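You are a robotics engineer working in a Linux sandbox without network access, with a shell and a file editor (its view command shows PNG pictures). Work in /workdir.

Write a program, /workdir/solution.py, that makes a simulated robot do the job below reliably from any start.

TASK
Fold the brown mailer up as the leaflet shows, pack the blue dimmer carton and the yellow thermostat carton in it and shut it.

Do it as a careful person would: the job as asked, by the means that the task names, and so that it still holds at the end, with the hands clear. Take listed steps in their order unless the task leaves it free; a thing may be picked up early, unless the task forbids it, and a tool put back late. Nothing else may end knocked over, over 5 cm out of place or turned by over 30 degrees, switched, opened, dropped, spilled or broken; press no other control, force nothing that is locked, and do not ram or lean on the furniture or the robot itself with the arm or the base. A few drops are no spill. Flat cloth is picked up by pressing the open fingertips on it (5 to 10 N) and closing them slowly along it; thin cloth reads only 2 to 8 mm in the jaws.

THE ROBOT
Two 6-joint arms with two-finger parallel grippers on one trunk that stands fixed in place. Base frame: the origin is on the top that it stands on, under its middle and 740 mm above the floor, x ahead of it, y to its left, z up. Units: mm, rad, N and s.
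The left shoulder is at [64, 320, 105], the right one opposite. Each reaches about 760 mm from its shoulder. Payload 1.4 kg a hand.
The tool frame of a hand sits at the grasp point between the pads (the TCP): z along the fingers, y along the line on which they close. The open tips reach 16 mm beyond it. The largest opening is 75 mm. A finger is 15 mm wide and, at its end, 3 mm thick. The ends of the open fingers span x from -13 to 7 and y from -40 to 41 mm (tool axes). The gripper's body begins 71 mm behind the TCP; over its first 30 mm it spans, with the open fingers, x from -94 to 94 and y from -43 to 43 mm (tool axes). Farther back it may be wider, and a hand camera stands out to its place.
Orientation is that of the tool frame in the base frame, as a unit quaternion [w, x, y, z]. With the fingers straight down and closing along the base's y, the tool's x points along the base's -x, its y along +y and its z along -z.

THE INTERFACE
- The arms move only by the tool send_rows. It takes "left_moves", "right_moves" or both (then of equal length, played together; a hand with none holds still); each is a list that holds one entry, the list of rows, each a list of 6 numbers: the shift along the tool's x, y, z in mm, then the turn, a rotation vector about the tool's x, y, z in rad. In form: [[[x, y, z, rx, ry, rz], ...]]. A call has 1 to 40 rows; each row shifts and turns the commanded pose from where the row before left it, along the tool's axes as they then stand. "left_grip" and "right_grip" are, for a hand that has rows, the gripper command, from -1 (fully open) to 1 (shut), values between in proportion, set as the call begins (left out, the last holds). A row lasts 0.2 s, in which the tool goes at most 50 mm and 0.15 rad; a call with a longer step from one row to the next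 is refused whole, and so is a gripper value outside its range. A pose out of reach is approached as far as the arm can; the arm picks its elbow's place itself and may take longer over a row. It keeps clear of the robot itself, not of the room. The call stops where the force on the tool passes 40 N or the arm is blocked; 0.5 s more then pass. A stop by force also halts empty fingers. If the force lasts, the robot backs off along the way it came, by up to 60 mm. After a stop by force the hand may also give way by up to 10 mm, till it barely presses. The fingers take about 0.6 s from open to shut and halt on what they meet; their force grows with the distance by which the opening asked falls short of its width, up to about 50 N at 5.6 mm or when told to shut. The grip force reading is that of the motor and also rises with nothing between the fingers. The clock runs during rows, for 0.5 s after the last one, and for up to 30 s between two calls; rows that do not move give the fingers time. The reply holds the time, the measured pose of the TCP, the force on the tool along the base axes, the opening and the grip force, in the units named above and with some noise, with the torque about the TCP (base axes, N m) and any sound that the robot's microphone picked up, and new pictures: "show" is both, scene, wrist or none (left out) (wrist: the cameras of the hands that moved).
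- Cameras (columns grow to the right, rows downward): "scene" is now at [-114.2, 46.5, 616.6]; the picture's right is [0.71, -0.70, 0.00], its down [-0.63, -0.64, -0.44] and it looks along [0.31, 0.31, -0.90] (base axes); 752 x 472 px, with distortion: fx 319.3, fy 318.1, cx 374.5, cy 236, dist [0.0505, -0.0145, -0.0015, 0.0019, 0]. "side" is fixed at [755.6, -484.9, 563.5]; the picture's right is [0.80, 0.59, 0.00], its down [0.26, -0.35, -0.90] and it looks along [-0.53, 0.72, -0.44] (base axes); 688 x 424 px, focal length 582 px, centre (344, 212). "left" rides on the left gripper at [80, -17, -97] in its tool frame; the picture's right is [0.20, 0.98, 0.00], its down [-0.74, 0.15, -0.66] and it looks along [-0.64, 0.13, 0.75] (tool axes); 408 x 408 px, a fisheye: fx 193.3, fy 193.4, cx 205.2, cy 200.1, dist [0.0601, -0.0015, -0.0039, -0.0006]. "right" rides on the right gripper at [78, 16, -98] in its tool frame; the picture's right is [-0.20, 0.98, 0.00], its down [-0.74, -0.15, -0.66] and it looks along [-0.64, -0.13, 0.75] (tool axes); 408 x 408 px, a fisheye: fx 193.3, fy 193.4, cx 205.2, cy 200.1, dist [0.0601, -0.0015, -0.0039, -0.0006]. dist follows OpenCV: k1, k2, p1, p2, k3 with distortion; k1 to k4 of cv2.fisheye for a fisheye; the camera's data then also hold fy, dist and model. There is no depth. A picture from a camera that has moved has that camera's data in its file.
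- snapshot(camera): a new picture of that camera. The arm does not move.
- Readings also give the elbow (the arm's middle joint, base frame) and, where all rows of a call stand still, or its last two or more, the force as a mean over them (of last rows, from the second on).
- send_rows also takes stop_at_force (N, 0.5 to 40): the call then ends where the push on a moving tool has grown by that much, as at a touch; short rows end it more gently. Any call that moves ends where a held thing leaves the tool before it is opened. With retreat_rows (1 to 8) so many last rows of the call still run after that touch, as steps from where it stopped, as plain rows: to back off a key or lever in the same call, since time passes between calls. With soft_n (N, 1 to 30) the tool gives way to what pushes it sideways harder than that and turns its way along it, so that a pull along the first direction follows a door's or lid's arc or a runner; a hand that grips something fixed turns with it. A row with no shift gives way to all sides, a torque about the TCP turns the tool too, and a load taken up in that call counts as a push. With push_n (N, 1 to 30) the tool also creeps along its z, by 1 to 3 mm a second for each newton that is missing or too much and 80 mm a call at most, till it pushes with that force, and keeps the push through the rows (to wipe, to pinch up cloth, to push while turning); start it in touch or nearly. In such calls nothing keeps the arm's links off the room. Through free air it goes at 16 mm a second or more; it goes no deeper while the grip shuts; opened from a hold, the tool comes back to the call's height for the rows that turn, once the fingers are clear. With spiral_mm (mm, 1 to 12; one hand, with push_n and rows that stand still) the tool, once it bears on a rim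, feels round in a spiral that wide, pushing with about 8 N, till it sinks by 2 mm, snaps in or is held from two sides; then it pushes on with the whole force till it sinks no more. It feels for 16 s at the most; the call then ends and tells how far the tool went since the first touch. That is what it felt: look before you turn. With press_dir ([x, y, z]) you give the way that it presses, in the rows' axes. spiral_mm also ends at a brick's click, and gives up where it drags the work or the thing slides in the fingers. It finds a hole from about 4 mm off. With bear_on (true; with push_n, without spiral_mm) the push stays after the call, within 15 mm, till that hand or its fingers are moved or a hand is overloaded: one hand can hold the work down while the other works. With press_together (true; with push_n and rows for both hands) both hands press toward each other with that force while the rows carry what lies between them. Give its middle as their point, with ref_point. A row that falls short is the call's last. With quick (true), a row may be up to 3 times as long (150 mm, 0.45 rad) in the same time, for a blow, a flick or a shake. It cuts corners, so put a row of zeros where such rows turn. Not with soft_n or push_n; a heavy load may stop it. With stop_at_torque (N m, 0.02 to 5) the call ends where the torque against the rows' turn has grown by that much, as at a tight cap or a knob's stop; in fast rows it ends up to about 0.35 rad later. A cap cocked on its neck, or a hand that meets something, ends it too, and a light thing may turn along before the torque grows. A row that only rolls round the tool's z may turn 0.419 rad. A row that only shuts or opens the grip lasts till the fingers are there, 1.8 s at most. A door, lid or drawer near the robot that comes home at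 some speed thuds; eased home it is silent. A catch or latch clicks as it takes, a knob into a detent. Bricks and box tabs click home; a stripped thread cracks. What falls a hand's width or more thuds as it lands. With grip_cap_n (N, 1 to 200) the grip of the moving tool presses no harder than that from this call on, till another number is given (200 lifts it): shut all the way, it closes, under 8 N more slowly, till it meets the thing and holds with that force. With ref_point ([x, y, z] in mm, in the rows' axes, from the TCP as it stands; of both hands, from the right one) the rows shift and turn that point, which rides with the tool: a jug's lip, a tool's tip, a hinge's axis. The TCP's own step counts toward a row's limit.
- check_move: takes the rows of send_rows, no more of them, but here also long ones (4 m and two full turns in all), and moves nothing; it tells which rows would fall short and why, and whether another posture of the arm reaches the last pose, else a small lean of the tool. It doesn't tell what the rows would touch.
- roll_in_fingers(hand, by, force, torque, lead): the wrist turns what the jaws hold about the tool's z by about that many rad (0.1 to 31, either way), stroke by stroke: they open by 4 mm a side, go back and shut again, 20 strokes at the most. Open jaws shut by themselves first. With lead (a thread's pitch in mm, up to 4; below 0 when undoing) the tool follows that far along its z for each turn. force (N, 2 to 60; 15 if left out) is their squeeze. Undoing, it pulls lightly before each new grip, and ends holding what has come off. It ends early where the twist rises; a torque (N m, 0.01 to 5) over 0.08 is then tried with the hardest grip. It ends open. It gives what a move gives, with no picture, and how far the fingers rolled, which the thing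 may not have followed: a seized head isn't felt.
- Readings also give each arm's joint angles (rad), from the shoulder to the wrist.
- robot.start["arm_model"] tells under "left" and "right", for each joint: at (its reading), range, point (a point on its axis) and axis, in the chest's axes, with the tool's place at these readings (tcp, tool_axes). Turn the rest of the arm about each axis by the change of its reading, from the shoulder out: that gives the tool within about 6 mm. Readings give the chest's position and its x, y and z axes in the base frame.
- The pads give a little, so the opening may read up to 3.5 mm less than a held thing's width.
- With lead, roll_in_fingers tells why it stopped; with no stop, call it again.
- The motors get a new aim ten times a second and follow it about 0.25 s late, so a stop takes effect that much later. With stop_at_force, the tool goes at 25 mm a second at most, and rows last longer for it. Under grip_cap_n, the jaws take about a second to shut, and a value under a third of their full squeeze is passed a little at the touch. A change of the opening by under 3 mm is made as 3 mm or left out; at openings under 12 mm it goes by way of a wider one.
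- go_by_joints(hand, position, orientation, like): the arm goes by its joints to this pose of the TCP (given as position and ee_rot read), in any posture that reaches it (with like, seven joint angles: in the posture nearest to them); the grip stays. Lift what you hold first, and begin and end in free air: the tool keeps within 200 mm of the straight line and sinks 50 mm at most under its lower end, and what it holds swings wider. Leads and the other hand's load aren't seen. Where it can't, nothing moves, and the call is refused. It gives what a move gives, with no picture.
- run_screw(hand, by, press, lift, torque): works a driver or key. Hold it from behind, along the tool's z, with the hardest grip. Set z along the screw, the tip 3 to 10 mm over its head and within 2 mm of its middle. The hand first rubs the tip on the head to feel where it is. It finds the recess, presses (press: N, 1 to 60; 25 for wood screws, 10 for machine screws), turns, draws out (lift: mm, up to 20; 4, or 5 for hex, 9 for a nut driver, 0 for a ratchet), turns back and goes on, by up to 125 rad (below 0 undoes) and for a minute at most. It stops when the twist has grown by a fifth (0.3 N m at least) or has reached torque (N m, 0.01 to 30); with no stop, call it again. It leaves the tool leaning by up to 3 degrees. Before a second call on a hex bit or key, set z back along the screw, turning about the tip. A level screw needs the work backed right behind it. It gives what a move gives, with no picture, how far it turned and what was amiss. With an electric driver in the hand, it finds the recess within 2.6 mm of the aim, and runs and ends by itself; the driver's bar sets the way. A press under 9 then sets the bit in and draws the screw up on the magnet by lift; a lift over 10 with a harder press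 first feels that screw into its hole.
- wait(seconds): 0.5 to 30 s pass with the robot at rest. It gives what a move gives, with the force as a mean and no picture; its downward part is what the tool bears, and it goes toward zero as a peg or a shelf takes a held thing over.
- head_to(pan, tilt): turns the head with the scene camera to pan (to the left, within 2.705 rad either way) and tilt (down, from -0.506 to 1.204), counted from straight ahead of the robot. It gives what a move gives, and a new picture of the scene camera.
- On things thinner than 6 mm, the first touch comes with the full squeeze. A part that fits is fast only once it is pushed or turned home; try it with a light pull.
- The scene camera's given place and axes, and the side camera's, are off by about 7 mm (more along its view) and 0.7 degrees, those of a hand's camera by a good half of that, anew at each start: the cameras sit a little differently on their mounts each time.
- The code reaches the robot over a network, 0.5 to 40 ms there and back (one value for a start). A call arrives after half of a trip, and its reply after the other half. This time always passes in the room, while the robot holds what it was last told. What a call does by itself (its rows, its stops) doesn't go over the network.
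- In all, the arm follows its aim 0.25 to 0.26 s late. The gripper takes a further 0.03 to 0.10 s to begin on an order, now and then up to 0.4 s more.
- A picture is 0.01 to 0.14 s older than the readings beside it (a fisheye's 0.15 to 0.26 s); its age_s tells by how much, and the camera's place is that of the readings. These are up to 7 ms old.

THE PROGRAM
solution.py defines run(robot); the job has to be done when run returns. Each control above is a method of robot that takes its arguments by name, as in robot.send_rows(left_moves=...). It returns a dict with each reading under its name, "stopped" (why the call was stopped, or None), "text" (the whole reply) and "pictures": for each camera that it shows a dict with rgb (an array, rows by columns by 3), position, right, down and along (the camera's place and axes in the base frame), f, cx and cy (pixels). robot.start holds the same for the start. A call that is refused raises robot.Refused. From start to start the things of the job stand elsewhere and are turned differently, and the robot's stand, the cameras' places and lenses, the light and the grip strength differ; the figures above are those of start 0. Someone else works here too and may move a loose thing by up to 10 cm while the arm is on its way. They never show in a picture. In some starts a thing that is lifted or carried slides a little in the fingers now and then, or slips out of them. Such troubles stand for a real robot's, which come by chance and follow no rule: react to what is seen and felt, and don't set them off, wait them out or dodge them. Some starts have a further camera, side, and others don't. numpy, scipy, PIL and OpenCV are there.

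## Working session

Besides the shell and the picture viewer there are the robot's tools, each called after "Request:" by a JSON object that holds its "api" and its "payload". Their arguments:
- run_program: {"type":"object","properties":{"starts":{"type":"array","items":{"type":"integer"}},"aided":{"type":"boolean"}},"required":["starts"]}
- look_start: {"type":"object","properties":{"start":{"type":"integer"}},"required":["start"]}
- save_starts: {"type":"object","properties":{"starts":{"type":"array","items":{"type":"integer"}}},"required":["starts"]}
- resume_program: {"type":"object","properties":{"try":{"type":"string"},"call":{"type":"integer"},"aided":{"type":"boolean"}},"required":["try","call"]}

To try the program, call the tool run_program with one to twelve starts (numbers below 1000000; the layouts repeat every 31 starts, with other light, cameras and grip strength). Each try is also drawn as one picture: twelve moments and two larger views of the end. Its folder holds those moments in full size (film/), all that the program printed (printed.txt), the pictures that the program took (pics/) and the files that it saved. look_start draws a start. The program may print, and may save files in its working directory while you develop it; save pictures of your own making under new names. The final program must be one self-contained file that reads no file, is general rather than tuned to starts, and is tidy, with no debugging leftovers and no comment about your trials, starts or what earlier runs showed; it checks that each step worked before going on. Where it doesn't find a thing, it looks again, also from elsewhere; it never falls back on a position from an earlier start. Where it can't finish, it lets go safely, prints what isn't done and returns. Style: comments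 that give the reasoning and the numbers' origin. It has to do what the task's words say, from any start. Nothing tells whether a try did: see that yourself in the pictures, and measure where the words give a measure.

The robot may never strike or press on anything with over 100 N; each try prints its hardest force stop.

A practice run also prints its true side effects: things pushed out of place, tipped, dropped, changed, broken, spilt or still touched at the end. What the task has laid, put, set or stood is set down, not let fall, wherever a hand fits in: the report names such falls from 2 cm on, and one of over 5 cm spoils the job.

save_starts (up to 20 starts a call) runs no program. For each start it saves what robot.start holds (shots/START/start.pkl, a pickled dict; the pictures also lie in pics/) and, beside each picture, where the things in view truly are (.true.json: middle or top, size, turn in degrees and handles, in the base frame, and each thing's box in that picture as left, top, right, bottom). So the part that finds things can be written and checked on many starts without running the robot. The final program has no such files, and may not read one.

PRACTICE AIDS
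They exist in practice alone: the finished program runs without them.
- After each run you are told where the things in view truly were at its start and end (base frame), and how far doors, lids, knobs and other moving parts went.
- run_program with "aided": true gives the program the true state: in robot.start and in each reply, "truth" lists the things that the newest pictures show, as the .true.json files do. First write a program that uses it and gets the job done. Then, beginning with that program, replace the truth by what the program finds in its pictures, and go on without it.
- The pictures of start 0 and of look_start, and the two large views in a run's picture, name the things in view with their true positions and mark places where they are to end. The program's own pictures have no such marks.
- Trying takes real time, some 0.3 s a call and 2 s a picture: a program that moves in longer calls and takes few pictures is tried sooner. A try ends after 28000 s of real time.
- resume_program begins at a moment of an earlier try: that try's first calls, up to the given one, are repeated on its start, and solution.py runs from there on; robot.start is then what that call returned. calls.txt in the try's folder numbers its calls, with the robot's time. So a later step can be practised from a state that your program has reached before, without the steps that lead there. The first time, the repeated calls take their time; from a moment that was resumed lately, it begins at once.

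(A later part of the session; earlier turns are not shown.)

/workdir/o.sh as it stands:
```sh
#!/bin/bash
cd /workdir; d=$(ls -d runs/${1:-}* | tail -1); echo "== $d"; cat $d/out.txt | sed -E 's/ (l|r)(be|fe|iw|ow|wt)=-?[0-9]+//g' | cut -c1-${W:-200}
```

```bash
cd /workdir; for s in 0 11 25 5; do W=170 ./o.sh 084_start$s | grep -v "^   [0-9]* t[0-9]* seen\|plan.*here [0-9.]* cpu" | tail -n 45; done
```

```text
wall 00:24:10
survey [1, 3, 3] [-0.  -0.1  0.3  3.3 -1.6 -2.3 12.4  1.2 -2.8] [-0.1 -0.1  0.1  0.5 -1.  -1.5  0.9 -0.5 -5.5] [ 6.5 -6.2  0.3  2.4  2.2  1.7] [-0.2] [ 0.2 -0.3]
   plan raise the back wall: here inf -> [285. -15. 196.] 0.31 cpu5
survey [2, 5, 5] [-0.2  0.3  0.3  3.2 -2.  -2.2 10.9  1.5 -1.9] [-0.   0.4  0.  -0.  -1.1 -1.2 -0.  -2.3 -1.6] [ 6.2 -5.4  0.3  2.3  2.4  2.2] [0.3] [0.4 1. ]
== 67 t141 raise the back wall #1
100 t233 seen [288. -23.] -166 d0.000 s1.00 e[-0.3  1.5] 0.0 f31 b90 be+-35 be--24
== 100 t233 raise the front wall #1
118 t291 seen [289. -26.] -168 d0.003 s1.00 e[0.1 1.4] -0.0 f91 b90 be+-35 fe--36 be--25
   plan fold the left ears in: here inf -> [295.   0. -90.] 0.30 cpu24
127 t321 seen [299.   1.] -91 d0.000 s1.00 e[-0.1  0.6] 0.4 f88 b89 fe+-37 be+-36 fe--37 be--36
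== 127 t321 fold the left ears in #1
156 t386 seen [303.  -1.] -93 d0.000 s1.00 e[0.9 1. ] 0.4 f78 b76 fe+-35 be+-35 fe-90 be-80
   plan fold the right ears in: here 0.62 -> [280.   0. -90.] 0.34 cpu39
165 t410 seen [284.   0.] -90 d0.000 s1.00 e[-0.1  1.4] -0.4 f77 b74 fe+-30 be+-36 fe-89 be-80
== 165 t410 fold the right ears in #1
194 t473 seen [284.   0.] -90 d0.000 s1.00 e[-0.1  1.2] -0.4 f73 b68 fe+86 be+82 fe-88 be-80
== 194 t473 crease the left side wall #1
220 t532 seen [283.  -2.] -90 d0.000 s1.00 e[0.4 0.6] -0.3 f73 b70 fe+86 be+83 fe-88 be-79 o-15 t-33 i-17
== 220 t532 crease the right side wall #1
246 t592 seen [284.  -1.] -90 d0.000 s1.00 e[0.5 0.6] 0.5 f73 b70 fe+86 be+82 o+21 t+28(7) i+19(38) fe-88 be-80 o-14 t-33 i-18
== 246 t592 right the long walls #1
260 t635 seen [285.  -2.] -90 d0.000 s1.00 e[0.6 0.4] 0.4 f88 b86 fe+89(83) be+82 o+15 t+24(6) i+24(38) fe-89 be-78 o-15 t-32 i-18
== 260 t635 roll the left side wall over #1
  !! call 274 roll the left side wall over: stopped in row 3 (left hand): the held thing left the tool; the commanded pose is now the measured one
294 t706 seen [287.  -9.] -88 d0.000 s1.00 e[0.7 0.8] 0.2 f90 b86 fe+89 be+85(80) o+13 t+24(6) i+25(38) fe-88 be-80 o-51 t-58 i-60
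== 294 t706 roll the left side wall over #2
327 t776 seen [289. -25.] -87 d0.000 s1.00 e[-0.2  0.3] 0.5 f90 b87 fe+89 be+86(81) o+15 t+24(6) i+23(38) fe-88 be-88 o-90 t-93(70) i-85(109)
== 327 t776 roll the left side wall over #3
  ~~ call 343 roll the left side wall over: heard: click, click
349 t827 seen [291. -31.] -86 d0.000 s1.00 e[0.9 0.7] 0.7 f89 b90 fe+87 be+85(80) o+14 t+23(6) i+23(37) L[-1]
== 349 t827 roll the right side wall over #1
380 t891 seen [291. -29.] -86 d0.000 s1.00 e[1.  0.8] 0.6 f88 b90 fe+89 be+96(85) o+46 t+56(32) i+56(78) L[-1]
== 380 t891 roll the right side wall over #2
411 t953 seen [291. -35.] -86 d0.000 s1.00 e[0.5 1. ] -0.1 f88 b89 fe+23(87) be+97(84) o+46 t+58(33) i+54(78) L[-1]
   plan fold the right ears in: here inf -> [295.   0. -90.] 0.30 cpu102
420 t975 seen [291.  -2.] -90 d0.000 s1.00 e[ 0.6 -0. ] 1.1 f87 b89 fe+24(86) be+94(85) o+46 t+55(33) i+57(78) L[-1]
== 420 t975 fold the right ears in #2
439 t1018 seen [293.  14.] -93 d0.000 s1.00 e[ 0.5 -0.3] 0.8 f87 b88 fe+32(87) be+96 o+51 t+56(33) i+54(77) L[-1]
== 439 t1018 fold the right ears in #3
458 t1062 seen [293.  28.] -98 d0.000 s1.00 e[-0.1  0.7] 0.2 f88 b88 fe+37 be+96(85) o+51 t+50(33) i+59(77) L[-1]
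== 458 t1062 fold the right ears in #4
477 t1106 seen [303.  44.] -99 d0.008 s1.00 e[-0.3  0.3] 0.8 f88 b88 fe+37 be+96 o+51 t+48(33) i+64(76) L[-1]
## could not fold the right ears in
## Not done: fold the right ears in; roll the right side wall over; pack the blue dimmer carton; pack the yellow thermostat carton; fold the wings and the tuck; lower the
calls 477 t 1105.9 cpu 118 00:50:38
   plan raise the back wall: here inf -> [285. -15. 196.] 0.30 cpu5
  !! call 39 : stopped in row 10 (right hand): the arm was blocked (hand on something outside); the commanded pose is now the measured one
## stopped in row 10 (right hand): the arm was blocked (hand on something outside); the commanded pose is now the measured one
48 t99 seen [250.  46.] 153 d0.000 s1.00 e[1.9 0.7] -0.0 be+7
survey [2, 5, 4] [ 0.2  0.1  0.2 -1.2 -0.3  0.5 -4.6  0.1 -2.2] [  0.3  -0.6   0.   -3.1   2.3   2.6 -14.8  -0.3  -6. ] [-1.  -3.9 -0.4  1.  -0.2  1.5] [-0.7] [ 1.4 -1.3]
   plan raise the back wall: here 0.56 -> [285. -15. 196.] 0.30 cpu18
== 90 t196 raise the back wall #1
123 t287 seen [281. -17.] -166 d0.000 s1.00 e[ 0.4 -0.2] 0.1 f31 b92 be+-38 be--24
== 123 t287 raise the front wall #1
141 t345 seen [284. -22.] -169 d0.004 s1.00 e[ 0.5 -0.3] 0.0 f90 b92 be+-38 fe--35 be--24(-38) o--7 t-7
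   plan fold the right ears in: here inf -> [295.   0. -90.] 0.30 cpu33
150 t375 seen [297.   3.] -90 d0.000 s1.00 e[0.4 0.2] -0.1 f88 b92 fe+-35 be+-39 fe--37 be--39
== 150 t375 fold the right ears in #1
  !! call 156 fold the right ears in: right hand out of reach, approached as far as the arm can: row 5 (row 5: the arm would meet the robot's body; short by 9.0 mm and 0.
## a hand fell short of its way
165 t414 seen [298.   4.] -90 d0.000 s1.00 e[ 0.8 -0.6] -0.4 f88 b89 fe+-36 be+-39 fe--36 be--39
== 165 t414 fold the right ears in #2
194 t478 seen [300.   5.] -89 d0.000 s1.00 e[ 1.7 -0.7] -0.4 f79 b73 fe+90 be+83 fe--35 be--39
   plan fold the left ears in: here 0.51 -> [280.   0. -90.] 0.34 cpu55
203 t501 seen [280.  -0.] -90 d0.000 s1.00 e[ 1.5 -0.4] 0.1 f77 b74 fe+90 be+82 fe--33 be--38
== 203 t501 fold the left ears in #1
232 t566 seen [282.  -1.] -92 d0.000 s1.00 e[0.5 0. ] -0.9 f75 b74 fe+89 be+82 fe-87 be-82
== 232 t566 crease the right side wall #1
258 t625 seen [282.  -0.] -92 d0.000 s1.00 e[1.1 0.9] -0.2 f74 b75 fe+89 be+81 o+19 t+28(36) i+20(12) fe-88(84) be-81
== 258 t625 crease the left side wall #1
284 t684 seen [282.   0.] -92 d0.000 s1.00 e[1.2 0.1] -0.2 f74 b75 fe+89 be+81 o+20 t+26(36) i+21(12) fe-88(84) be-82 o-20 t-29 i-19
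== 284 t684 right the long walls #1
298 t728 seen [283.   0.] -92 d0.000 s1.00 e[0.7 0.2] -0.4 f89 b88 fe+91 be+82 o+20 t+25(36) i+22(12) fe-89(83) be-79 o-15 t-23(29) i-24(16)
== 298 t728 roll the right side wall over #1
  !! call 312 roll the right side wall over: stopped in row 3 (right hand): the held thing left the tool; the commanded pose is now the measured one
332 t802 seen [289.   9.] -92 d0.000 s1.00 e[ 1.  -0.1] -0.4 f90 b89 fe+87 be+80 o+51 t+56(52) i+61 fe-90(85) be-82 o-16 t-21(29) i-23(16)
== 332 t802 roll the right side wall over #2
  !! call 351 roll the right side wall over: stopped in row 3 (right hand): the force on the tool passed its limit at 42 N (the readings are from after the stop); the com
## stopped in row 3 (right hand): the force on the tool passed its limit at 42 N (the readings are from after the stop); the commanded pose is now the measured one
360 t860 seen [296.  22.] -93 d0.000 s1.00 e[ 1.1 -0.6] 0.2 f90 b90 fe+87 be+80 o+52 t+51(45) i+58(65) fe-89 be-84(80) o-16 t-22(29) i-23(16)
== 360 t860 roll the right side wall over #3
  !! call 379 roll the right side wall over: stopped in row 3 (right hand): the held thing left the tool; the commanded pose is now the measured one
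394 t934 seen [301.  32.] -92 d0.000 s1.00 e[ 0.5 -0.7] -0.3 f91 b90 fe+88 be+80 o+52 t+57(48) i+56(66) fe-88 be-82 o-16 t-22(29) i-21(16)
== 394 t934 roll the right side wall over #4
  !! call 408 roll the right side wall over: stopped in row 4 (right hand): the held thing left the tool; the commanded pose is now the measured one
  !! call 412 roll the right side wall over: stopped in row 5 (right hand): the held thing left the tool; the commanded pose is now the measured one
429 t1008 seen [307.  45.] -92 d0.002 s1.00 e[ 1.3 -0.3] -0.2 f90 b90 fe+88 be+97 o+50 t+46(24) i+51(71) fe-87 be-86 o-15 t-22(29) i-23(16)
## could not roll the right side wall over
## Not done: roll the right side wall over; roll the left side wall over; pack the blue dimmer carton; pack the yellow thermostat carton; fold the wings and the tuck; low
calls 429 t 1008.3 cpu 120 00:48:43
== runs/084_start25
wall 00:22:35
survey [1, 3, 3] [ 0.3  0.2 -0.1  1.5  1.6  5.   7.3  1.2 -2.5] [-0.2 -0.   0.1  2.1 -0.1  0.1  7.5  0.7 -6.7] [ 3.7  1.8 11.1  2.9  1.2  0.9] [0.1] [3.7 0.9]
   plan raise the back wall: here inf -> [285.  15. -16.] 0.30 cpu5
survey [2, 5, 6] [ 0.4  0.5  0.   1.4  1.5  5.1  6.7  1.  -1.8] [-0.3  0.4  0.4  1.5 -0.3 -0.   7.   0.4 -2.5] [ 3.5  2.3 11.1  2.7  1.4  1. ] [-0.5] [2.2 0.8]
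== 66 t136 raise the back wall #1
99 t227 seen [290.  16.] -13 d0.000 s1.00 e[2.7 1.5] 0.3 f29 b91 be+-24 be--32
== 99 t227 raise the front wall #1
118 t289 seen [291.  19.] -11 d0.000 s1.00 e[3.4 1.2] 0.4 f90 b89 fe+-35 be+-24 fe--31 be--33
   plan fold the left ears in: here inf -> [295.   0. -90.] 0.30 cpu24
127 t319 seen [298.  -1.] -90 d0.000 s1.00 e[2.3 0.7] 0.2 f88 b90 fe+-34 be+-36 fe--34 be--36
== 127 t319 fold the left ears in #1
156 t384 seen [300.  -2.] -90 d0.005 s1.00 e[2.7 1. ] -0.2 f78 b69 fe+-33 be+-37 fe-89 be-80
   plan fold the right ears in: here 0.55 -> [280.   0. -90.] 0.34 cpu40
165 t408 seen [283.  -0.] -91 d0.000 s1.00 e[3.  0.9] -0.6 f76 b70 fe+-27 be+-36 fe-87 be-80
== 165 t408 fold the right ears in #1
194 t472 seen [284.   1.] -90 d0.000 s1.00 e[2.4 0.6] -0.6 f74 b71 fe+86 be+84 fe-87 be-80
== 194 t472 crease the left side wall #1
220 t532 seen [284.  -0.] -89 d0.000 s1.00 e[3.  0.8] -0.1 f74 b72 fe+87 be+84 fe-87 be-79 o-16 t-26(34) i-23(15)
== 220 t532 crease the right side wall #1
246 t592 seen [284.   0.] -89 d0.000 s1.00 e[3.4 0.4] -0.3 f73 b72 fe+86 be+84 o+16 t+26(15) i+26(32) fe-86 be-79 o-15 t-28(34) i-23(15)
== 246 t592 right the long walls #1
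260 t636 seen [284.   0.] -89 d0.000 s1.00 e[3.5 1.3] -0.2 f89 b86 fe+86 be+85 o+11 t+26(15) i+24(32) fe-80(85) be-79 o-13 t-29(34) i-21(15)
== 260 t636 roll the left side wall over #1
  ~~ call 283 roll the left side wall over: heard: click, click
293 t704 seen [289. -13.] -88 d0.000 s1.00 e[2.4 0.5] -0.1 f89 b89 fe+87 be+86(82) o+10 t+27(15) i+23(32) L[-1]
== 293 t704 roll the right side wall over #1
324 t766 seen [289. -13.] -89 d0.000 s1.00 e[2.1 0.4] -0.7 f88 b89 fe+89 be+96(84) o+48 t+55(42) i+48(62) L[-1]
== 324 t766 roll the right side wall over #2
355 t826 seen [289. -17.] -89 d0.000 s1.00 e[2.1 0.9] -0.1 f88 b88 fe+89 be+97(84) o+47 t+52(42) i+52(62) L[-1]
== 355 t826 roll the right side wall over #3
386 t887 seen [290. -23.] -89 d0.000 s1.00 e[2.8 0.4] -0.5 f88 b88 fe+89 be+96(84) o+47 t+55(42) i+49(62) L[-1]
== 386 t887 roll the right side wall over #4
417 t948 seen [291. -30.] -90 d0.000 s1.00 e[2.6 0.5] 0.1 f88 b87 fe+90 be+96(85) o+48 t+51(42) i+54(62) L[-1]
## could not roll the right side wall over
## Not done: roll the right side wall over; pack the blue dimmer carton; pack the yellow thermostat carton; fold the wings and the tuck; lower the lid; tuck the lid in; p
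calls 417 t 947.7 cpu 100 00:48:29
== runs/084_start5
wall 00:22:40
survey [1, 3, 3] [ 0.2  0.1  0.2  3.2 -1.5 -1.3 13.5 -2.  -3.8] [ 0.1 -0.3 -0.  -1.1  1.2 -1.6 -6.1  1.3 -5. ] [-0.6 -2.6  0.6  0.3 -1.7  1.4] [0.1] [ 2.4 -0.4]
   plan raise the back wall: here inf -> [285. -15. 196.] 0.30 cpu5
survey [2, 6, 5] [-0.   0.3  0.2  3.2 -1.8 -1.4 13.  -1.5 -3.5] [ 0.1  0.1 -0.2 -1.3  1.  -1.5 -6.5  0.6 -2.8] [-0.7 -1.8  0.7  0.4 -1.8  1.3] [-0.6] [2.4 0.1]
== 67 t145 raise the back wall #1
100 t237 seen [281. -19.] -167 d0.000 s1.00 e[1.9 0.3] 0.2 f30 b91 be+-34 be--24
== 100 t237 raise the front wall #1
118 t294 seen [283. -25.] -171 d0.000 s1.00 e[1.4 0.1] -0.5 f86 b90 fe+-11 be+-34 fe--13 be--26(-34) i-6
   plan fold the left ears in: here inf -> [295.   0. -90.] 0.30 cpu23
127 t324 seen [294.  -1.] -91 d0.000 s1.00 e[ 2.1 -0.2] -0.2 f83 b89 fe+-13 be+-35 fe--13 be--35
== 127 t324 fold the left ears in #1
156 t388 seen [310. -14.] -104 d0.000 s1.00 e[1.2 0.4] -0.0 f84 b86 fe+-11 be+-36 be--35
   plan fold the left ears in: here 0.47 -> [295.   0. -90.] 0.30 cpu40
165 t414 seen [296.  -2.] -91 d0.000 s1.00 e[2.2 0.4] -0.6 f82 b85 fe+-13 be+-35 be--35
== 165 t414 fold the left ears in #2
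194 t477 seen [314. -27.] -106 d0.000 s1.00 e[1.7 1.1] -0.6 f78 b85 fe+-12 be+-34 fe-17 be--35
   plan fold the left ears in: here 0.51 -> [295.   0. -90.] 0.30 cpu55
203 t502 seen [295.  -4.] -91 d0.000 s1.00 e[1.1 0.5] 0.1 f75 b83 fe+-12 be+-36 fe-17 be--35
== 203 t502 fold the left ears in #3
232 t565 seen [296.  -5.] -92 d0.000 s1.00 e[1.1 0.4] -0.2 f71 b82 fe+-11 be+-36 fe-85 be-84
== 232 t565 fold the right ears in #1
261 t628 seen [296.  -5.] -92 d0.000 s1.00 e[0.8 0.5] -0.3 f70 b69 fe+86 be+81 fe-86 be-84
== 261 t628 crease the left side wall #1
287 t688 seen [296.  -5.] -92 d0.000 s1.00 e[1.1 1.1] -0.3 f70 b69 fe+88 be+81 fe-86 be-84 o-22 t-26(14) i-18(32)
== 287 t688 crease the right side wall #1
313 t748 seen [296.  -5.] -93 d0.000 s1.00 e[0.2 0.5] -0.5 f70 b67 fe+87 be+81 o+27 t+20(8) i+21(36) fe-85 be-85 o-21 t-25(14) i-19(32)
== 313 t748 right the long walls #1
327 t791 seen [298.  -5.] -92 d0.000 s1.00 e[1.8 0.1] -0.0 f85 b86 fe+88 be+81 o+21 t+21(8) i+23(36) fe-84 be-83 o-14 t-23(14) i-23(32)
== 327 t791 roll the left side wall over #1
360 t866 seen [303. -18.] -93 d0.000 s1.00 e[1.9 0.2] -0.6 f84 b87 fe+87 be+85(80) o+20 t+20(8) i+23(35) fe-80 be-80 o-49 t-52(32) i-55(74)
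== 360 t866 roll the left side wall over #2
  !! call 379 roll the left side wall over: stopped in row 3 (left hand): the held thing left the tool; the commanded pose is now the measured one
394 t941 seen [306. -31.] -94 d0.000 s1.00 e[2.  0.5] -0.6 f84 b87 fe+87 be+86(82) o+19 t+21(8) i+22(35) fe-80 be-80 o-51 t-52(31) i-55(77) w-6
== 394 t941 roll the left side wall over #3
  !! call 415 roll the left side wall over: stopped in row 1 (left hand): the force on the tool passed its limit at 40 N (the readings are from after the stop); the comma
## stopped in row 1 (left hand): the force on the tool passed its limit at 40 N (the readings are from after the stop); the commanded pose is now the measured one
424 t1002 seen [313. -38.] -94 d0.000 s1.00 e[2.1 0.7] -0.6 f84 b89 l-8 fe+88 be+87(82) o+19 t+21(8) i+22(35) fe-89(83) be-80 o-40 t-57(31) i-52(77)
== 424 t1002 roll the left side wall over #4
  !! call 447 roll the left side wall over: stopped in row 6 (left hand): the force on the tool passed its limit at 41 N (the readings are from after the stop); the comma
## stopped in row 6 (left hand): the force on the tool passed its limit at 41 N (the readings are from after the stop); the commanded pose is now the measured one
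456 t1068 seen [321. -48.] -93 d0.000 s1.00 e[2.9 0.8] -0.2 f83 b90 l-12 fe+88 be+86(81) o+17 t+23(8) i+23(35) fe-87 be-80 o-52 t-57(40) i-53(71)
## could not roll the left side wall over
## Not done: roll the left side wall over; roll the right side wall over; pack the blue dimmer carton; pack the yellow thermostat carton; fold the wings and the tuck; low
calls 460 t 1078.9 cpu 127 00:49:58
```

```bash
cd /workdir; cat src/g_side.py
```

```text
# ------------------------------------------------------------------ the double side walls

ASTRIDE = (0, None, -90, 15)                                    # a finger on either side of a side wall


@contextmanager
def floor_held(holder):
    """A hand bears on the floor meanwhile. It leans away, since two upright hands need 175 mm between them."""
    point, leaning = vec(-25, -10, 4), (20, 0, -90, 15)
    holder.reach(point + vec(-10, 0, 85), leaning)
    holder.bear(point, leaning, -25 * UP)
    yield
    holder.go((point, leaning), (point + vec(-10, 0, 85), leaning))


@contextmanager
def walls_drawn(holder):
    """A hand holds both long walls upright meanwhile. At rest they may stand 10 degrees open, and then the ears' corners
    are too high for the side wall to close over. Both far ears fit in one grip, and stroked down they pull the walls in."""
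    across = (0, None, -90, 27)
    holder.reach(vec(-99, 4, 90), across, 48)
    lag = holder.follow((vec(-99, 4, 50), across), (vec(-96, 4, 22), across), step=15)
    holder.go((vec(-91, 4, 22) + lag, across), opening=0, rest=6, grip_cap_n=6)
    holder.body.note('gripped ears')
    holder.go((vec(-91, 4, 2) + lag, across), step=3, rest=2)
    holder.go((vec(-91, 4, -2) + lag, across), opening=0, rest=4, grip_cap_n=200)
    holder.body.note('drawn')
    yield
    holder.go((vec(-95, 4, 14), across), opening=40, rest=2)
    holder.go((vec(-98, 4, 90), across))


@contextmanager
def wall_held(holder):
    """A hand grips the finished side wall meanwhile, and bears down on it."""
    point, across = vec(-90, -12, 35), (0, None, -90, 32)
    holder.reach(point + 55 * UP, across, 40)
    holder.go((point, across), step=15, rest=0)
    holder.grip(point, across, 'side wall')
    holder.go((point, across, -10 * UP))
    yield
    holder.go((point, across), opening=30, rest=2)
    holder.go((point + 55 * UP, across))


def fold_ears(body, mailer, side):
    """Sweep both ears of one side round past square, so far that they stay within reach of the outer wall."""
    def swept(end, angle, attitude, radius=44, behind=5, force=0):
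        # Half way up and near the free end: lower, the fingertip wedges under the ear; higher, it tips the wall.
        ray, ahead = vec(cosd(angle), -end * sind(angle), 0), vec(-sind(angle), -end * cosd(angle), 0)
        return vec(90, end * 65, 35) + radius * ray - behind * ahead, attitude, force * ahead

    # The finger always leans 35 degrees or more away from the ear. Pressing the walls has left the ears bent back.
    angles = (0, 25, 50, 75, 100, 125, 148)
    front = [(tilt, toward, -90, 0) for tilt, toward in ((48, 125), (49, 135), (50, 150), (50, 167), (48, 178), (47, 178), (47, 178))]
    back = [(50, 180, -90, 0), (50, 179, -91, 0), (49, 170, -98, 0), (48, 157, -106, 0), (46, 143, -114, 0), (44, 128, -115, 0), (44, 118, -115, 0)]
    hand = hand_at(body, mailer, side)
    hand.reach(vec(175, -40, 65), front[1])
    with floor_held(hand.partner()):
        for end, name, attitudes in zip((-1, 1), side_creases(side), (front, back)):
            if mailer.angles[name] < 70:
                first = min(mailer.angles[name], 0)
                hand.go((vec(178, 50 * end, 50), attitudes[0]), swept(end, first, attitudes[0], 80, 22),
                        swept(end, first, attitudes[0], 44, 22), step=20, rest=0)
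                # A finger that lags is drawn toward the crease, where it has less leverage and lags still more.
                hand.follow(*(swept(end, a, attitude, force=3) for a, attitude in zip(angles, attitudes)), step=10)
                body.wait(2)
                hand.go(swept(end, 105, attitudes[4]), (vec(125, 8 * end, 52), attitudes[3]), (vec(175, 10, 60), back[0]), step=18, rest=0)
                mailer.angles[name] = 82


def right_walls(body, mailer, side):
    """Push the front and back walls upright again: a crease sticks anywhere within 18 degrees short of its rest."""
    hand, low, ahead = hand_at(body, mailer, side), (50, 180, -90, 0), (40, 130, -90, 0)
    hand.reach(vec(165, 135, 105), low)
    with floor_held(hand.partner()):
        hand.go((vec(112, 135, 105), low), rest=0)
        hand.go((vec(112, 62, 108), low), step=12)
        body.note('back')
        hand.go((vec(112, 110, 105), low), (vec(170, 110, 105), low), (vec(160, -70, 105), ahead), (vec(85, -110, 60), ahead),
                (vec(75, -100, 48), ahead), rest=0)
        hand.go((vec(75, -60, 50), ahead, vec(0, 2, 0)), step=10)
        body.note('front')
        hand.go((vec(80, -95, 52), ahead), (vec(130, -110, 85), ahead), rest=0)
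    mailer.angles.update(back=86, front=86)


def crease_side(body, mailer, side):
    """Break the two creases at the top of a side wall, which would be too stiff to roll: lift the side flap, take it
    by the inner wall and bend that up. A thrust along the outer wall makes the farther crease give as well."""
    outer, inner, upright = Crease((93.3, -12), (1, 0)), Crease((161, -12), (1, 0)), (4, 180, -90, 3)

    def gripped(lift, angle):
        return outer.at(lift, 67) + outer.ray(angle) * 31, (90 - angle, 180, -90, 8)

    hand = hand_at(body, mailer, side)
    hand.reach(inner.at(0, 85) + 45 * UP, upright)
    with floor_held(hand.partner()):
        prise(hand, inner, 62, upright, 52, 11, 3)
        body.note('prised')
        take_edge(hand, inner, 62, gripped(0, 38)[1], 31, 'inner wall')
        for lift, angle, thrust in ((12, 55, 6), (25, 75, 15), (38, 95, 15), (48, 110, 12), (30, 112, 0), (10, 112, 0)):
            hand.go((*gripped(lift, angle), -outer.ray(lift) * thrust), step=10)
            body.note(f'twisted {lift} {angle}')
        point, attitude = gripped(22, 76)
        hand.go((point, attitude), step=12, rest=0)
        hand.go((point + vec(20, 0, 0), attitude), opening=45, rest=2)
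        hand.go((point + vec(40, 0, 45), attitude))
    mailer.angles.update(zip(side_creases(side)[2:], (20, 30, 20)))


def roll_over(hand):
    """Push the outer wall up; then one finger keeps it there, and the other rolls the inner wall down over the ears."""
    outer, low = Crease((93.3, -15), (1, 0)), (50, 180, -90, 8)
    hand.go((outer.at(0, 90) + 14 * UP, low), (outer.at(0, 76) + 9 * UP, low), (outer.at(0, 56) + 9 * UP, low), step=10, rest=0)
    hand.go(*(outer.push(a, 55, low, 4) for a in (35, 55, 72)), (vec(116, -15, 70), low), (vec(106, -15, 84), low), step=10)
    hand.body.note('up')
    # The jaws open with the leading finger on the inner wall, which yields; on the outer wall it would stick. That finger
    # stays within 20 mm of the wall's top at first: there the first of the two creases bears much the greater moment.
    for opening, x, z, tilt, push, down in (
            (34, 130, 58, 45, 1, 0), (34, 105, 57, 45, 5, 3), (34, 96, 50, 45, 4, 8), (30, 96, 46, 33, 3, 9), (30, 96, 42, 22, 3, 8),
            (48, 95, 38, 14, 3, 2), (38, 95, 26, 8, 3, 3), (31, 96, 18, 3, 0, 5), (26, 96, 13, 0, 0, 6)):
        hand.go((vec(x, -15, z), (tilt, 180, -90, 15), vec(-push, 0, -down)), opening=opening, step=8, rest=2)


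def latch(hand):
    """Get the inner wall's two tabs into their slots. They drag on the floor and have to lift the wall by 3 mm, against the
    fingers' friction; only a hard pinch at the very foot does that. A light one, stroked down, then draws them in."""
    def at(z):
        return vec(90, -15, z), ASTRIDE

    for _ in range(3):
        hand.go(at(14), step=15, rest=0)
        hand.go(at(14), opening=0, rest=5)
        if hand.arm.opening < 12:                     # three layers of card read 9
            break
        hand.go(at(4), opening=hand.arm.opening + 8, rest=2)
    hand.go(at(14), opening=0, rest=3, grip_cap_n=7)
    hand.go(at(-8), step=3, rest=2)
    hand.go(at(12), opening=30, rest=2, grip_cap_n=200)
    hand.go(at(85), rest=0)
    hand.go(at(78), opening=0, rest=2)
    hand.go(at(66), (*at(66), -18 * UP), step=5, rest=2)
    hand.go(at(66), at(90), step=15)


def roll_side(body, mailer, side):
    """Roll a side wall over and latch it. It is fast when its tabs click, or when it has stood by itself and is pressed again."""
    outer, top, inner = side_creases(side)[2:]
    hand, clicks = hand_at(body, mailer, side), body.clicks
    standing = mailer.angles[outer] > 78 and mailer.angles[top] + mailer.angles[inner] > 140
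    hand.reach(*((vec(86, -15, 90), ASTRIDE, 50) if standing else (vec(218, -15, 52), (50, 180, -90, 8))))
    with (wall_held if mailer.locked else walls_drawn)(hand.partner()):
        if not standing:
            roll_over(hand)
        latch(hand)
    mailer.angles.update({outer: 90, top: 80, inner: 100})
    if standing or body.clicks > clicks or body.rehearses:
        mailer.lock(side)
```

```bash
cd /workdir; for s in 3 4 7 2 22 15; do W=190 ./o.sh 084_start$s | grep -v "^   [0-9]* t[0-9]* seen\|^survey\|^wall\|^calls" | tail -n 40; done
```

```text
  !! call 25 : right hand out of reach, approached as far as the arm can: row 23 (row 23: the arm would meet the robot's body; short by 10.0 mm and 0.087 rad)
## a hand fell short of its way
30 t66 seen [207. -87.] 121 d0.003 s1.00 e[ 6.8 -0.8] -0.0 be+30
   plan raise the back wall: here 0.53 cpu20
== 72 t158 raise the back wall #1
105 t249 seen [310. -61.] -178 d0.000 s1.00 e[ 4.2 -0.2] 0.1 f31 b91 be+-37 be--16(-38)
   plan raise the front wall: here 0.55 cpu26
== 105 t249 raise the front wall #1
124 t310 seen [310. -79.] 171 d0.000 s1.00 e[4.4 0.7] -0.2 f56 b84 l6(-0) be+-35 be--24(-38)
   plan raise the front wall: here 0.68 -> [285. -15. 196.] 0.30 cpu34
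133 t332 seen [284. -17.] -166 d0.000 s1.00 e[4.4 0.1] -0.0 f54 b86 be+-39 be--26
== 133 t332 raise the front wall #2
151 t391 seen [285. -19.] -167 d0.003 s1.00 e[ 3.9 -0.9] 0.2 f90 b88 be+-38 fe--34 be--26 i-6
   plan fold the left ears in: here inf -> [295. -60. -90.] 0.45 cpu47
160 t421 seen [302. -60.] -91 d0.001 s1.00 e[ 5.7 -0.1] -0.2 f86 b89 fe+-36 be+-39 fe--34 be--39
== 160 t421 fold the left ears in #1
  !! call 166 fold the left ears in: stopped in row 7 (left hand): the arm was blocked (forearm on something outside); the commanded pose is now the measured one
## stopped in row 7 (left hand): the arm was blocked (forearm on something outside); the commanded pose is now the measured one
  !! call 169 fold the left ears in: stopped in row 4 (left hand): the arm was blocked (forearm on something outside); the commanded pose is now the measured one
175 t458 seen [302. -60.] -91 d0.002 s1.00 e[ 4.9 -0.1] -0.1 f86 b87 fe+-36 be+-39 fe--34 be--40
   plan fold the left ears in: here 0.56 cpu62
== 175 t458 fold the left ears in #2
  !! call 181 fold the left ears in: stopped in row 7 (left hand): the arm was blocked (forearm on something outside); the commanded pose is now the measured one
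## stopped in row 7 (left hand): the arm was blocked (forearm on something outside); the commanded pose is now the measured one
  !! call 184 fold the left ears in: stopped in row 4 (left hand): the arm was blocked (forearm on something outside); the commanded pose is now the measured one
190 t497 seen [303. -60.] -91 d0.002 s1.00 e[ 5.1 -0.1] -0.1 f86 b86 fe+-36 be+-39 fe--35 be--40
   plan fold the left ears in: here 0.52 cpu69
== 190 t497 fold the left ears in #3
  !! call 196 fold the left ears in: stopped in row 7 (left hand): the arm was blocked (forearm on something outside); the commanded pose is now the measured one
## stopped in row 7 (left hand): the arm was blocked (forearm on something outside); the commanded pose is now the measured one
  !! call 199 fold the left ears in: stopped in row 4 (left hand): the arm was blocked (forearm on something outside); the commanded pose is now the measured one
205 t534 seen [304. -61.] -91 d0.002 s1.00 e[ 4.9 -0.7] 0.1 f86 b85 fe+-36 be+-40 fe--35 be--40
   plan fold the left ears in: here 0.46 cpu77
== 205 t534 fold the left ears in #4
  !! call 211 fold the left ears in: stopped in row 7 (left hand): the arm was blocked (forearm on something outside); the commanded pose is now the measured one
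## stopped in row 7 (left hand): the arm was blocked (forearm on something outside); the commanded pose is now the measured one
  !! call 214 fold the left ears in: stopped in row 4 (left hand): the arm was blocked (forearm on something outside); the commanded pose is now the measured one
220 t572 seen [305. -61.] -91 d0.002 s1.00 e[ 5.6 -0.8] 0.2 f86 b84 fe+-36 be+-39 fe--35 be--40
## could not fold the left ears in
## Not done: fold the left ears in; fold the right ears in; crease the left side wall; crease the right side wall; roll the left side wall over; roll the right side wall over; pack the blue 
   plan raise the front wall: here 0.54 cpu28
== 113 t266 raise the front wall #1
  !! call 127 raise the front wall: left hand out of reach, approached as far as the arm can: row 1 (row 1: the arm would meet the other arm; short by 6.0 mm and 0.035 rad)
## a hand fell short of its way
137 t331 seen [300. -48.] 167 d0.006 s1.00 e[  1.3 -11. ] -2.4 f55(66) b94(88) t-15(-1) be+-37 w+32(0) fe--12 be--18(-37) o-75(-0) t-15 i-15
   plan raise the front wall: here 0.64 -> [315. -35. 196.] 0.39 cpu36
146 t353 seen [308. -36.] -164 d0.000 s1.00 e[ 5.3 -1.1] -0.2 f55 b88 be+-35 be--29
== 146 t353 raise the front wall #2
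  !! call 159 raise the front wall: stopped in row 6 (right hand): the force on the tool passed its limit at 40 N (the readings are from after the stop); the commanded pose is now the measur
## stopped in row 6 (right hand): the force on the tool passed its limit at 40 N (the readings are from after the stop); the commanded pose is now the measured one
168 t409 seen [ 305. -164.] -166 d0.083 s1.00 e[ -0.1 -46.8] 0.4 TILT25 f52 b98(74) l-38(-2) fe+-7(-1) be+19(-25) o+-29(-1) t+86(0) i+90(-0) w+16(-0) fe-12 be--21(-37)
171 t419 seen [ 307. -110.] -168 d0.000 s1.00 e[ 5.6 -1.4] -0.7 f73 b85(79) l-11(-0) be+-29 fe-11(-0) be--33
   plan fold the left ears in: here inf -> [340. -80. -90.] 0.53 cpu59
181 t454 seen [338. -84.] -90 d0.007 s1.00 e[ 3.9 -1.6] -0.2 f71 b80 be+-30 be--39
== 181 t454 fold the left ears in #1
210 t517 seen [338. -84.] -91 d0.010 s1.00 e[ 3.5 -1.5] 0.4 f62 b68 be+-32 fe-82 be-82
   plan fold the right ears in: here inf -> [ 325.  -40. -110.] 0.59 cpu74
219 t544 seen [320. -39.] -111 d0.008 s1.00 e[ 6.6 -0. ] -0.5 f58 b83 l-7(-0) be+-32 fe-86(82) be-84
== 219 t544 fold the right ears in #1
248 t608 seen [321. -40.] -111 d0.009 s1.00 e[ 6.9 -0.9] -0.7 f57 b73 fe+78 be+83 fe-86(82) be-85 o--6(0) t-6(-0)
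   plan crease the left side wall: here 1.01 -> [ 340.  -60. -100.] 0.57 cpu89
257 t634 seen [328. -58.] -100 d0.012 s1.00 e[4.6 0.1] -0.3 f56 b74 l-6(-0) t7 fe+82 be+83 fe-83 be-84
266 t660 seen [332. -61.] -101 d0.013 s1.00 e[ 4.7 -0.7] 0.4 f56 b73 fe+82 be+84 fe-83 be-84
== 266 t660 crease the left side wall #1
## the fingers missed the inner wall
288 t713 seen [332. -66.] -100 d0.012 s1.00 e[5.2 0.2] -0.5 f55 b75 fe+81 be+84 fe-83 be-84
   plan crease the left side wall: here 0.58 cpu112
== 288 t713 crease the left side wall #2
## the fingers missed the inner wall
310 t766 seen [332. -71.] -100 d0.011 s1.00 e[ 4.9 -1. ] -0.5 f56 b76 fe+82 be+84 fe-84 be-84
   plan crease the left side wall: here 0.59 cpu120
== 310 t766 crease the left side wall #3
## the fingers missed the inner wall
332 t819 seen [331. -77.] -100 d0.008 s1.00 e[ 4.7 -0.5] 0.5 f56 b76 fe+82 be+84 fe-83 be-83
   plan crease the left side wall: here 0.60 cpu128
== 332 t819 crease the left side wall #4
## the fingers missed the inner wall
354 t872 seen [331. -83.] -101 d0.007 s1.00 e[ 4.7 -0.4] 0.2 f56 b76 fe+82 be+84 fe-82 be-82
## could not crease the left side wall
## Not done: crease the left side wall; crease the right side wall; roll the left side wall over; roll the right side wall over; pack the blue dimmer carton; pack the yellow thermostat carto
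== runs/084_start7
   plan raise the back wall: here inf -> [285. -15. 196.] 0.31 cpu5
## the mailer has been moved
44 t93 seen [157. 182.] 82 d0.005 s0.97 e[-0.8 -0.3] -0.0 l9(0) be+113(0) be-11
  !! call 58 : stopped in row 19 (right hand): the force on the tool passed its limit at 41 N (the readings are from after the stop); the commanded pose is now the measured one
## stopped in row 19 (right hand): the force on the tool passed its limit at 41 N (the readings are from after the stop); the commanded pose is now the measured one
67 t147 seen [174. 124.] 107 d0.082 s0.97 e[2.4 1.3] -0.2 b-16(-0) l19 t-21 be+30(0) be-11 w-9
70 t158 seen [175. 125.] 107 d0.084 s0.98 e[2.7 1.7] -0.3 b-15(-0) l12 t-22 be+32(0) o+-7(0) i+7(0) be-11
73 t172 seen [175. 125.] 107 d0.081 s0.98 e[2.6 1.8] -0.3 b-19(-0) l24 t-36 be+32(0) o+-7(0) t+7(-0) i+7(0) be-9 w-13
  !! call 79 : stopped in row 15 (right hand): the force on the tool passed its limit at 42 N (the readings are from after the stop); the commanded pose is now the measured one
## stopped in row 15 (right hand): the force on the tool passed its limit at 42 N (the readings are from after the stop); the commanded pose is now the measured one
88 t217 seen [193.  58.] 131 d0.063 s1.00 e[ 1.1 -1.9] -0.1 b-13 l16 t-7 w+-30 w-6(0)
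91 t227 seen [193.  59.] 131 d0.048 s1.00 e[ 1.1 -1.1] -0.1 b-8 l9(0) be+10(0) w+-76
94 t242 seen [193.  59.] 131 d0.037 s1.00 e[ 1.  -1.2] -0.0 l6 t-7 be+10 w+-101
   plan raise the back wall: here 1.01 -> [285. -15. 196.] 0.30 cpu78
== 152 t368 raise the back wall #1
  !! call 163 raise the back wall: stopped in row 15 (left hand): the force on the tool passed its limit at 40 N (the readings are from after the stop); the commanded pose is now the measure
## stopped in row 15 (left hand): the force on the tool passed its limit at 40 N (the readings are from after the stop); the commanded pose is now the measured one
172 t413 seen [290. -18.] -165 d0.003 s1.00 e[-1.3 -1.6] -0.1 b5 w+-60(0)
   plan raise the back wall: here 0.32 cpu87
== 172 t413 raise the back wall #2
## the fingers missed the front wall
194 t468 seen [287. -22.] -166 d0.001 s1.00 e[-0.5  0.5] 0.3 TILT17 b18 w+-34(0)
   plan raise the back wall: here 0.33 cpu94
== 194 t468 raise the back wall #3
  !! call 211 raise the back wall: stopped in row 19 (right hand): the force on the tool passed its limit at 40 N (the readings are from after the stop); the commanded pose is now the measur
## stopped in row 19 (right hand): the force on the tool passed its limit at 40 N (the readings are from after the stop); the commanded pose is now the measured one
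220 t535 seen [274.   6.] -166 d0.001 s1.00 e[-0.5 -3. ] 0.6 f21(27) b82(75) l-10(1) be+-11 o+-9(0) t+8(-0) i+9 be--11
   plan raise the front wall: here 0.55 cpu101
== 220 t535 raise the front wall #1
  !! call 233 raise the front wall: left hand out of reach, approached as far as the arm can: row 1 (row 1: the arm would meet the other arm; short by 4.0 mm and 0.017 rad)
## a hand fell short of its way
  !! call 241 raise the front wall: right hand out of reach, approached as far as the arm can: row 20 (row 20: the arm can't take that pose from this posture; short by 7.0 mm and 0.017 rad)
## a hand fell short of its way
## Not done: raise the front wall; fold the left ears in; fold the right ears in; crease the left side wall; crease the right side wall; roll the left side wall over; roll the right side wal
== 66 t136 raise the back wall #1
99 t227 seen [290.  16.] -13 d0.000 s1.00 e[2.7 1.5] 0.3 f29 b91 be+-24 be--32
   plan raise the front wall: here 0.34 cpu17
== 99 t227 raise the front wall #1
118 t289 seen [291.  19.] -11 d0.000 s1.00 e[3.4 1.2] 0.4 f90 b89 fe+-35 be+-24 fe--31 be--33
   plan fold the left ears in: here inf -> [295.   0. -90.] 0.30 cpu24
127 t319 seen [298.  -1.] -90 d0.000 s1.00 e[2.3 0.7] 0.2 f88 b90 fe+-34 be+-36 fe--34 be--36
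== 127 t319 fold the left ears in #1
156 t384 seen [300.  -2.] -90 d0.005 s1.00 e[2.7 1. ] -0.2 f78 b69 fe+-33 be+-37 fe-89 be-80
   plan fold the right ears in: here 0.55 -> [280.   0. -90.] 0.34 cpu40
165 t408 seen [283.  -0.] -91 d0.000 s1.00 e[3.  0.9] -0.6 f76 b70 fe+-27 be+-36 fe-87 be-80
== 165 t408 fold the right ears in #1
194 t472 seen [284.   1.] -90 d0.000 s1.00 e[2.4 0.6] -0.6 f74 b71 fe+86 be+84 fe-87 be-80
   plan crease the left side wall: here 0.33 cpu56
== 194 t472 crease the left side wall #1
220 t532 seen [284.  -0.] -89 d0.000 s1.00 e[3.  0.8] -0.1 f74 b72 fe+87 be+84 fe-87 be-79 o-16 t-26(34) i-23(15)
   plan crease the right side wall: here 0.33 cpu64
== 220 t532 crease the right side wall #1
246 t592 seen [284.   0.] -89 d0.000 s1.00 e[3.4 0.4] -0.3 f73 b72 fe+86 be+84 o+16 t+26(15) i+26(32) fe-86 be-79 o-15 t-28(34) i-23(15)
   plan right the long walls: here 0.33 cpu71
== 246 t592 right the long walls #1
260 t636 seen [284.   0.] -89 d0.000 s1.00 e[3.5 1.3] -0.2 f89 b86 fe+86 be+85 o+11 t+26(15) i+24(32) fe-80(85) be-79 o-13 t-29(34) i-21(15)
   plan roll the left side wall over: here 0.33 cpu78
== 260 t636 roll the left side wall over #1
  ~~ call 283 roll the left side wall over: heard: click, click
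293 t704 seen [289. -13.] -88 d0.000 s1.00 e[2.4 0.5] -0.1 f89 b89 fe+87 be+86(82) o+10 t+27(15) i+23(32) L[-1]
   plan roll the right side wall over: here 0.35 cpu83
== 293 t704 roll the right side wall over #1
324 t766 seen [289. -13.] -89 d0.000 s1.00 e[2.1 0.4] -0.7 f88 b89 fe+89 be+96(84) o+48 t+55(42) i+48(62) L[-1]
   plan roll the right side wall over: here 0.35 cpu87
== 324 t766 roll the right side wall over #2
355 t826 seen [289. -17.] -89 d0.000 s1.00 e[2.1 0.9] -0.1 f88 b88 fe+89 be+97(84) o+47 t+52(42) i+52(62) L[-1]
   plan roll the right side wall over: here 0.35 cpu92
== 355 t826 roll the right side wall over #3
386 t887 seen [290. -23.] -89 d0.000 s1.00 e[2.8 0.4] -0.5 f88 b88 fe+89 be+96(84) o+47 t+55(42) i+49(62) L[-1]
   plan roll the right side wall over: here 0.36 cpu96
== 386 t887 roll the right side wall over #4
417 t948 seen [291. -30.] -90 d0.000 s1.00 e[2.6 0.5] 0.1 f88 b87 fe+90 be+96(85) o+48 t+51(42) i+54(62) L[-1]
## could not roll the right side wall over
## Not done: roll the right side wall over; pack the blue dimmer carton; pack the yellow thermostat carton; fold the wings and the tuck; lower the lid; tuck the lid in; press the lid shut
== runs/084_start22
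   plan raise the back wall: here inf -> [225.  95. -16.] 1.59 cpu17
  !! call 30 : stopped in row 26 (right hand): the force on the tool passed its limit at 44 N (the readings are from after the stop); the commanded pose is now the measured one
## stopped in row 26 (right hand): the force on the tool passed its limit at 44 N (the readings are from after the stop); the commanded pose is now the measured one
39 t92 seen [104. 179.] -54 d0.013 s0.96 e[-1.   0.1] -0.8 b7(-0) be+6(0) fe-17(0)
   plan raise the back wall: here 1.91 -> [225.  95. -16.] 1.57 cpu47
== 89 t214 raise the back wall #1
## a flap could not be lifted by its edge
123 t289 seen [227. 108.] -15 d0.000 s1.00 e[ 2.6 -0.4] -0.3 f-7 fe+-6(0) fe-7
   plan raise the back wall: here 1.73 cpu69
== 123 t289 raise the back wall #2
## a flap could not be lifted by its edge
157 t383 seen [227. 110.] -15 d0.000 s1.00 e[ 2.8 -0.7] -0.2 f-8 fe+-7(0)
   plan raise the back wall: here 1.74 cpu92
== 157 t383 raise the back wall #3
## a flap could not be lifted by its edge
191 t479 seen [226. 113.] -15 d0.000 s1.00 e[ 2.7 -0.8] -0.1 f-8 fe+-6(0)
   plan raise the back wall: here 1.80 cpu115
== 191 t479 raise the back wall #4
## a flap could not be lifted by its edge
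225 t576 seen [227. 118.] -15 d0.000 s1.00 e[3.9 0.6] -0.2 fe-6
## could not raise the back wall
## Not done: raise the back wall; raise the front wall; fold the right ears in; fold the left ears in; crease the right side wall; crease the left side wall; roll the right side wall over; r
== runs/084_start15
22 t42 seen [ 173. -175.] 59 d0.059 s0.99 e[-4.8  1.7] 0.2 l-9 t-18 w+7 t-94(0) i-91(0)
25 t52 seen [ 173. -175.] 59 d0.058 s0.99 e[-5.2  1.5] 0.1 l-12(-0) t-24 w+9 be--7(0) o--9(-0) t-100(0) i-90(0)
28 t67 seen [ 173. -175.] 59 d0.057 s1.00 e[-5.1  1.7] 0.1 l-10 t-34 w+10 be--7(0) o--9(-0) t-111(0) i-84(0)
47 t112 seen [ 172. -175.] 59 d0.057 s0.99 e[-5.6  1.8] 0.1 t-41 w+9 be--9(0) o--15(-0) t-120(0) i-75(0)
50 t122 seen [ 172. -175.] 59 d0.058 s1.00 e[-5.7  1.8] 0.1 t-46 w+11 be--9(0) o--17(-0) t-125(0) i-71(0)
53 t136 seen [ 172. -176.] 59 d0.057 s1.00 e[-5.8  1.5] 0.1 t-53 w+11 fe--7(-0) be--10(0) o--18(-0) t-123(0) i-72(0) w--11(0)
72 t179 seen [ 172. -176.] 59 d0.058 s1.00 e[-5.6  1.4] 0.1 t-48 w+9 fe--7(-0) be--9(0) o--18(-0) t-122(0) i-74(0) w--7(0)
75 t189 seen [ 172. -175.] 59 d0.057 s0.99 e[-6.   1.6] 0.2 t-52 w+14 fe--7(-0) be--10(0) o--21(-0) t-122(0) i-74(0) w--12(0)
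78 t204 seen [ 172. -176.] 59 d0.057 s1.00 e[-5.9  1.1] 0.2 t-55 be+6 w+15 fe--7(-0) be--11(0) o--20(-0) t-123(0) i-73(0) w--14(0)
## the hands' cameras cannot make out the blank
## Not done: find the mailer
```

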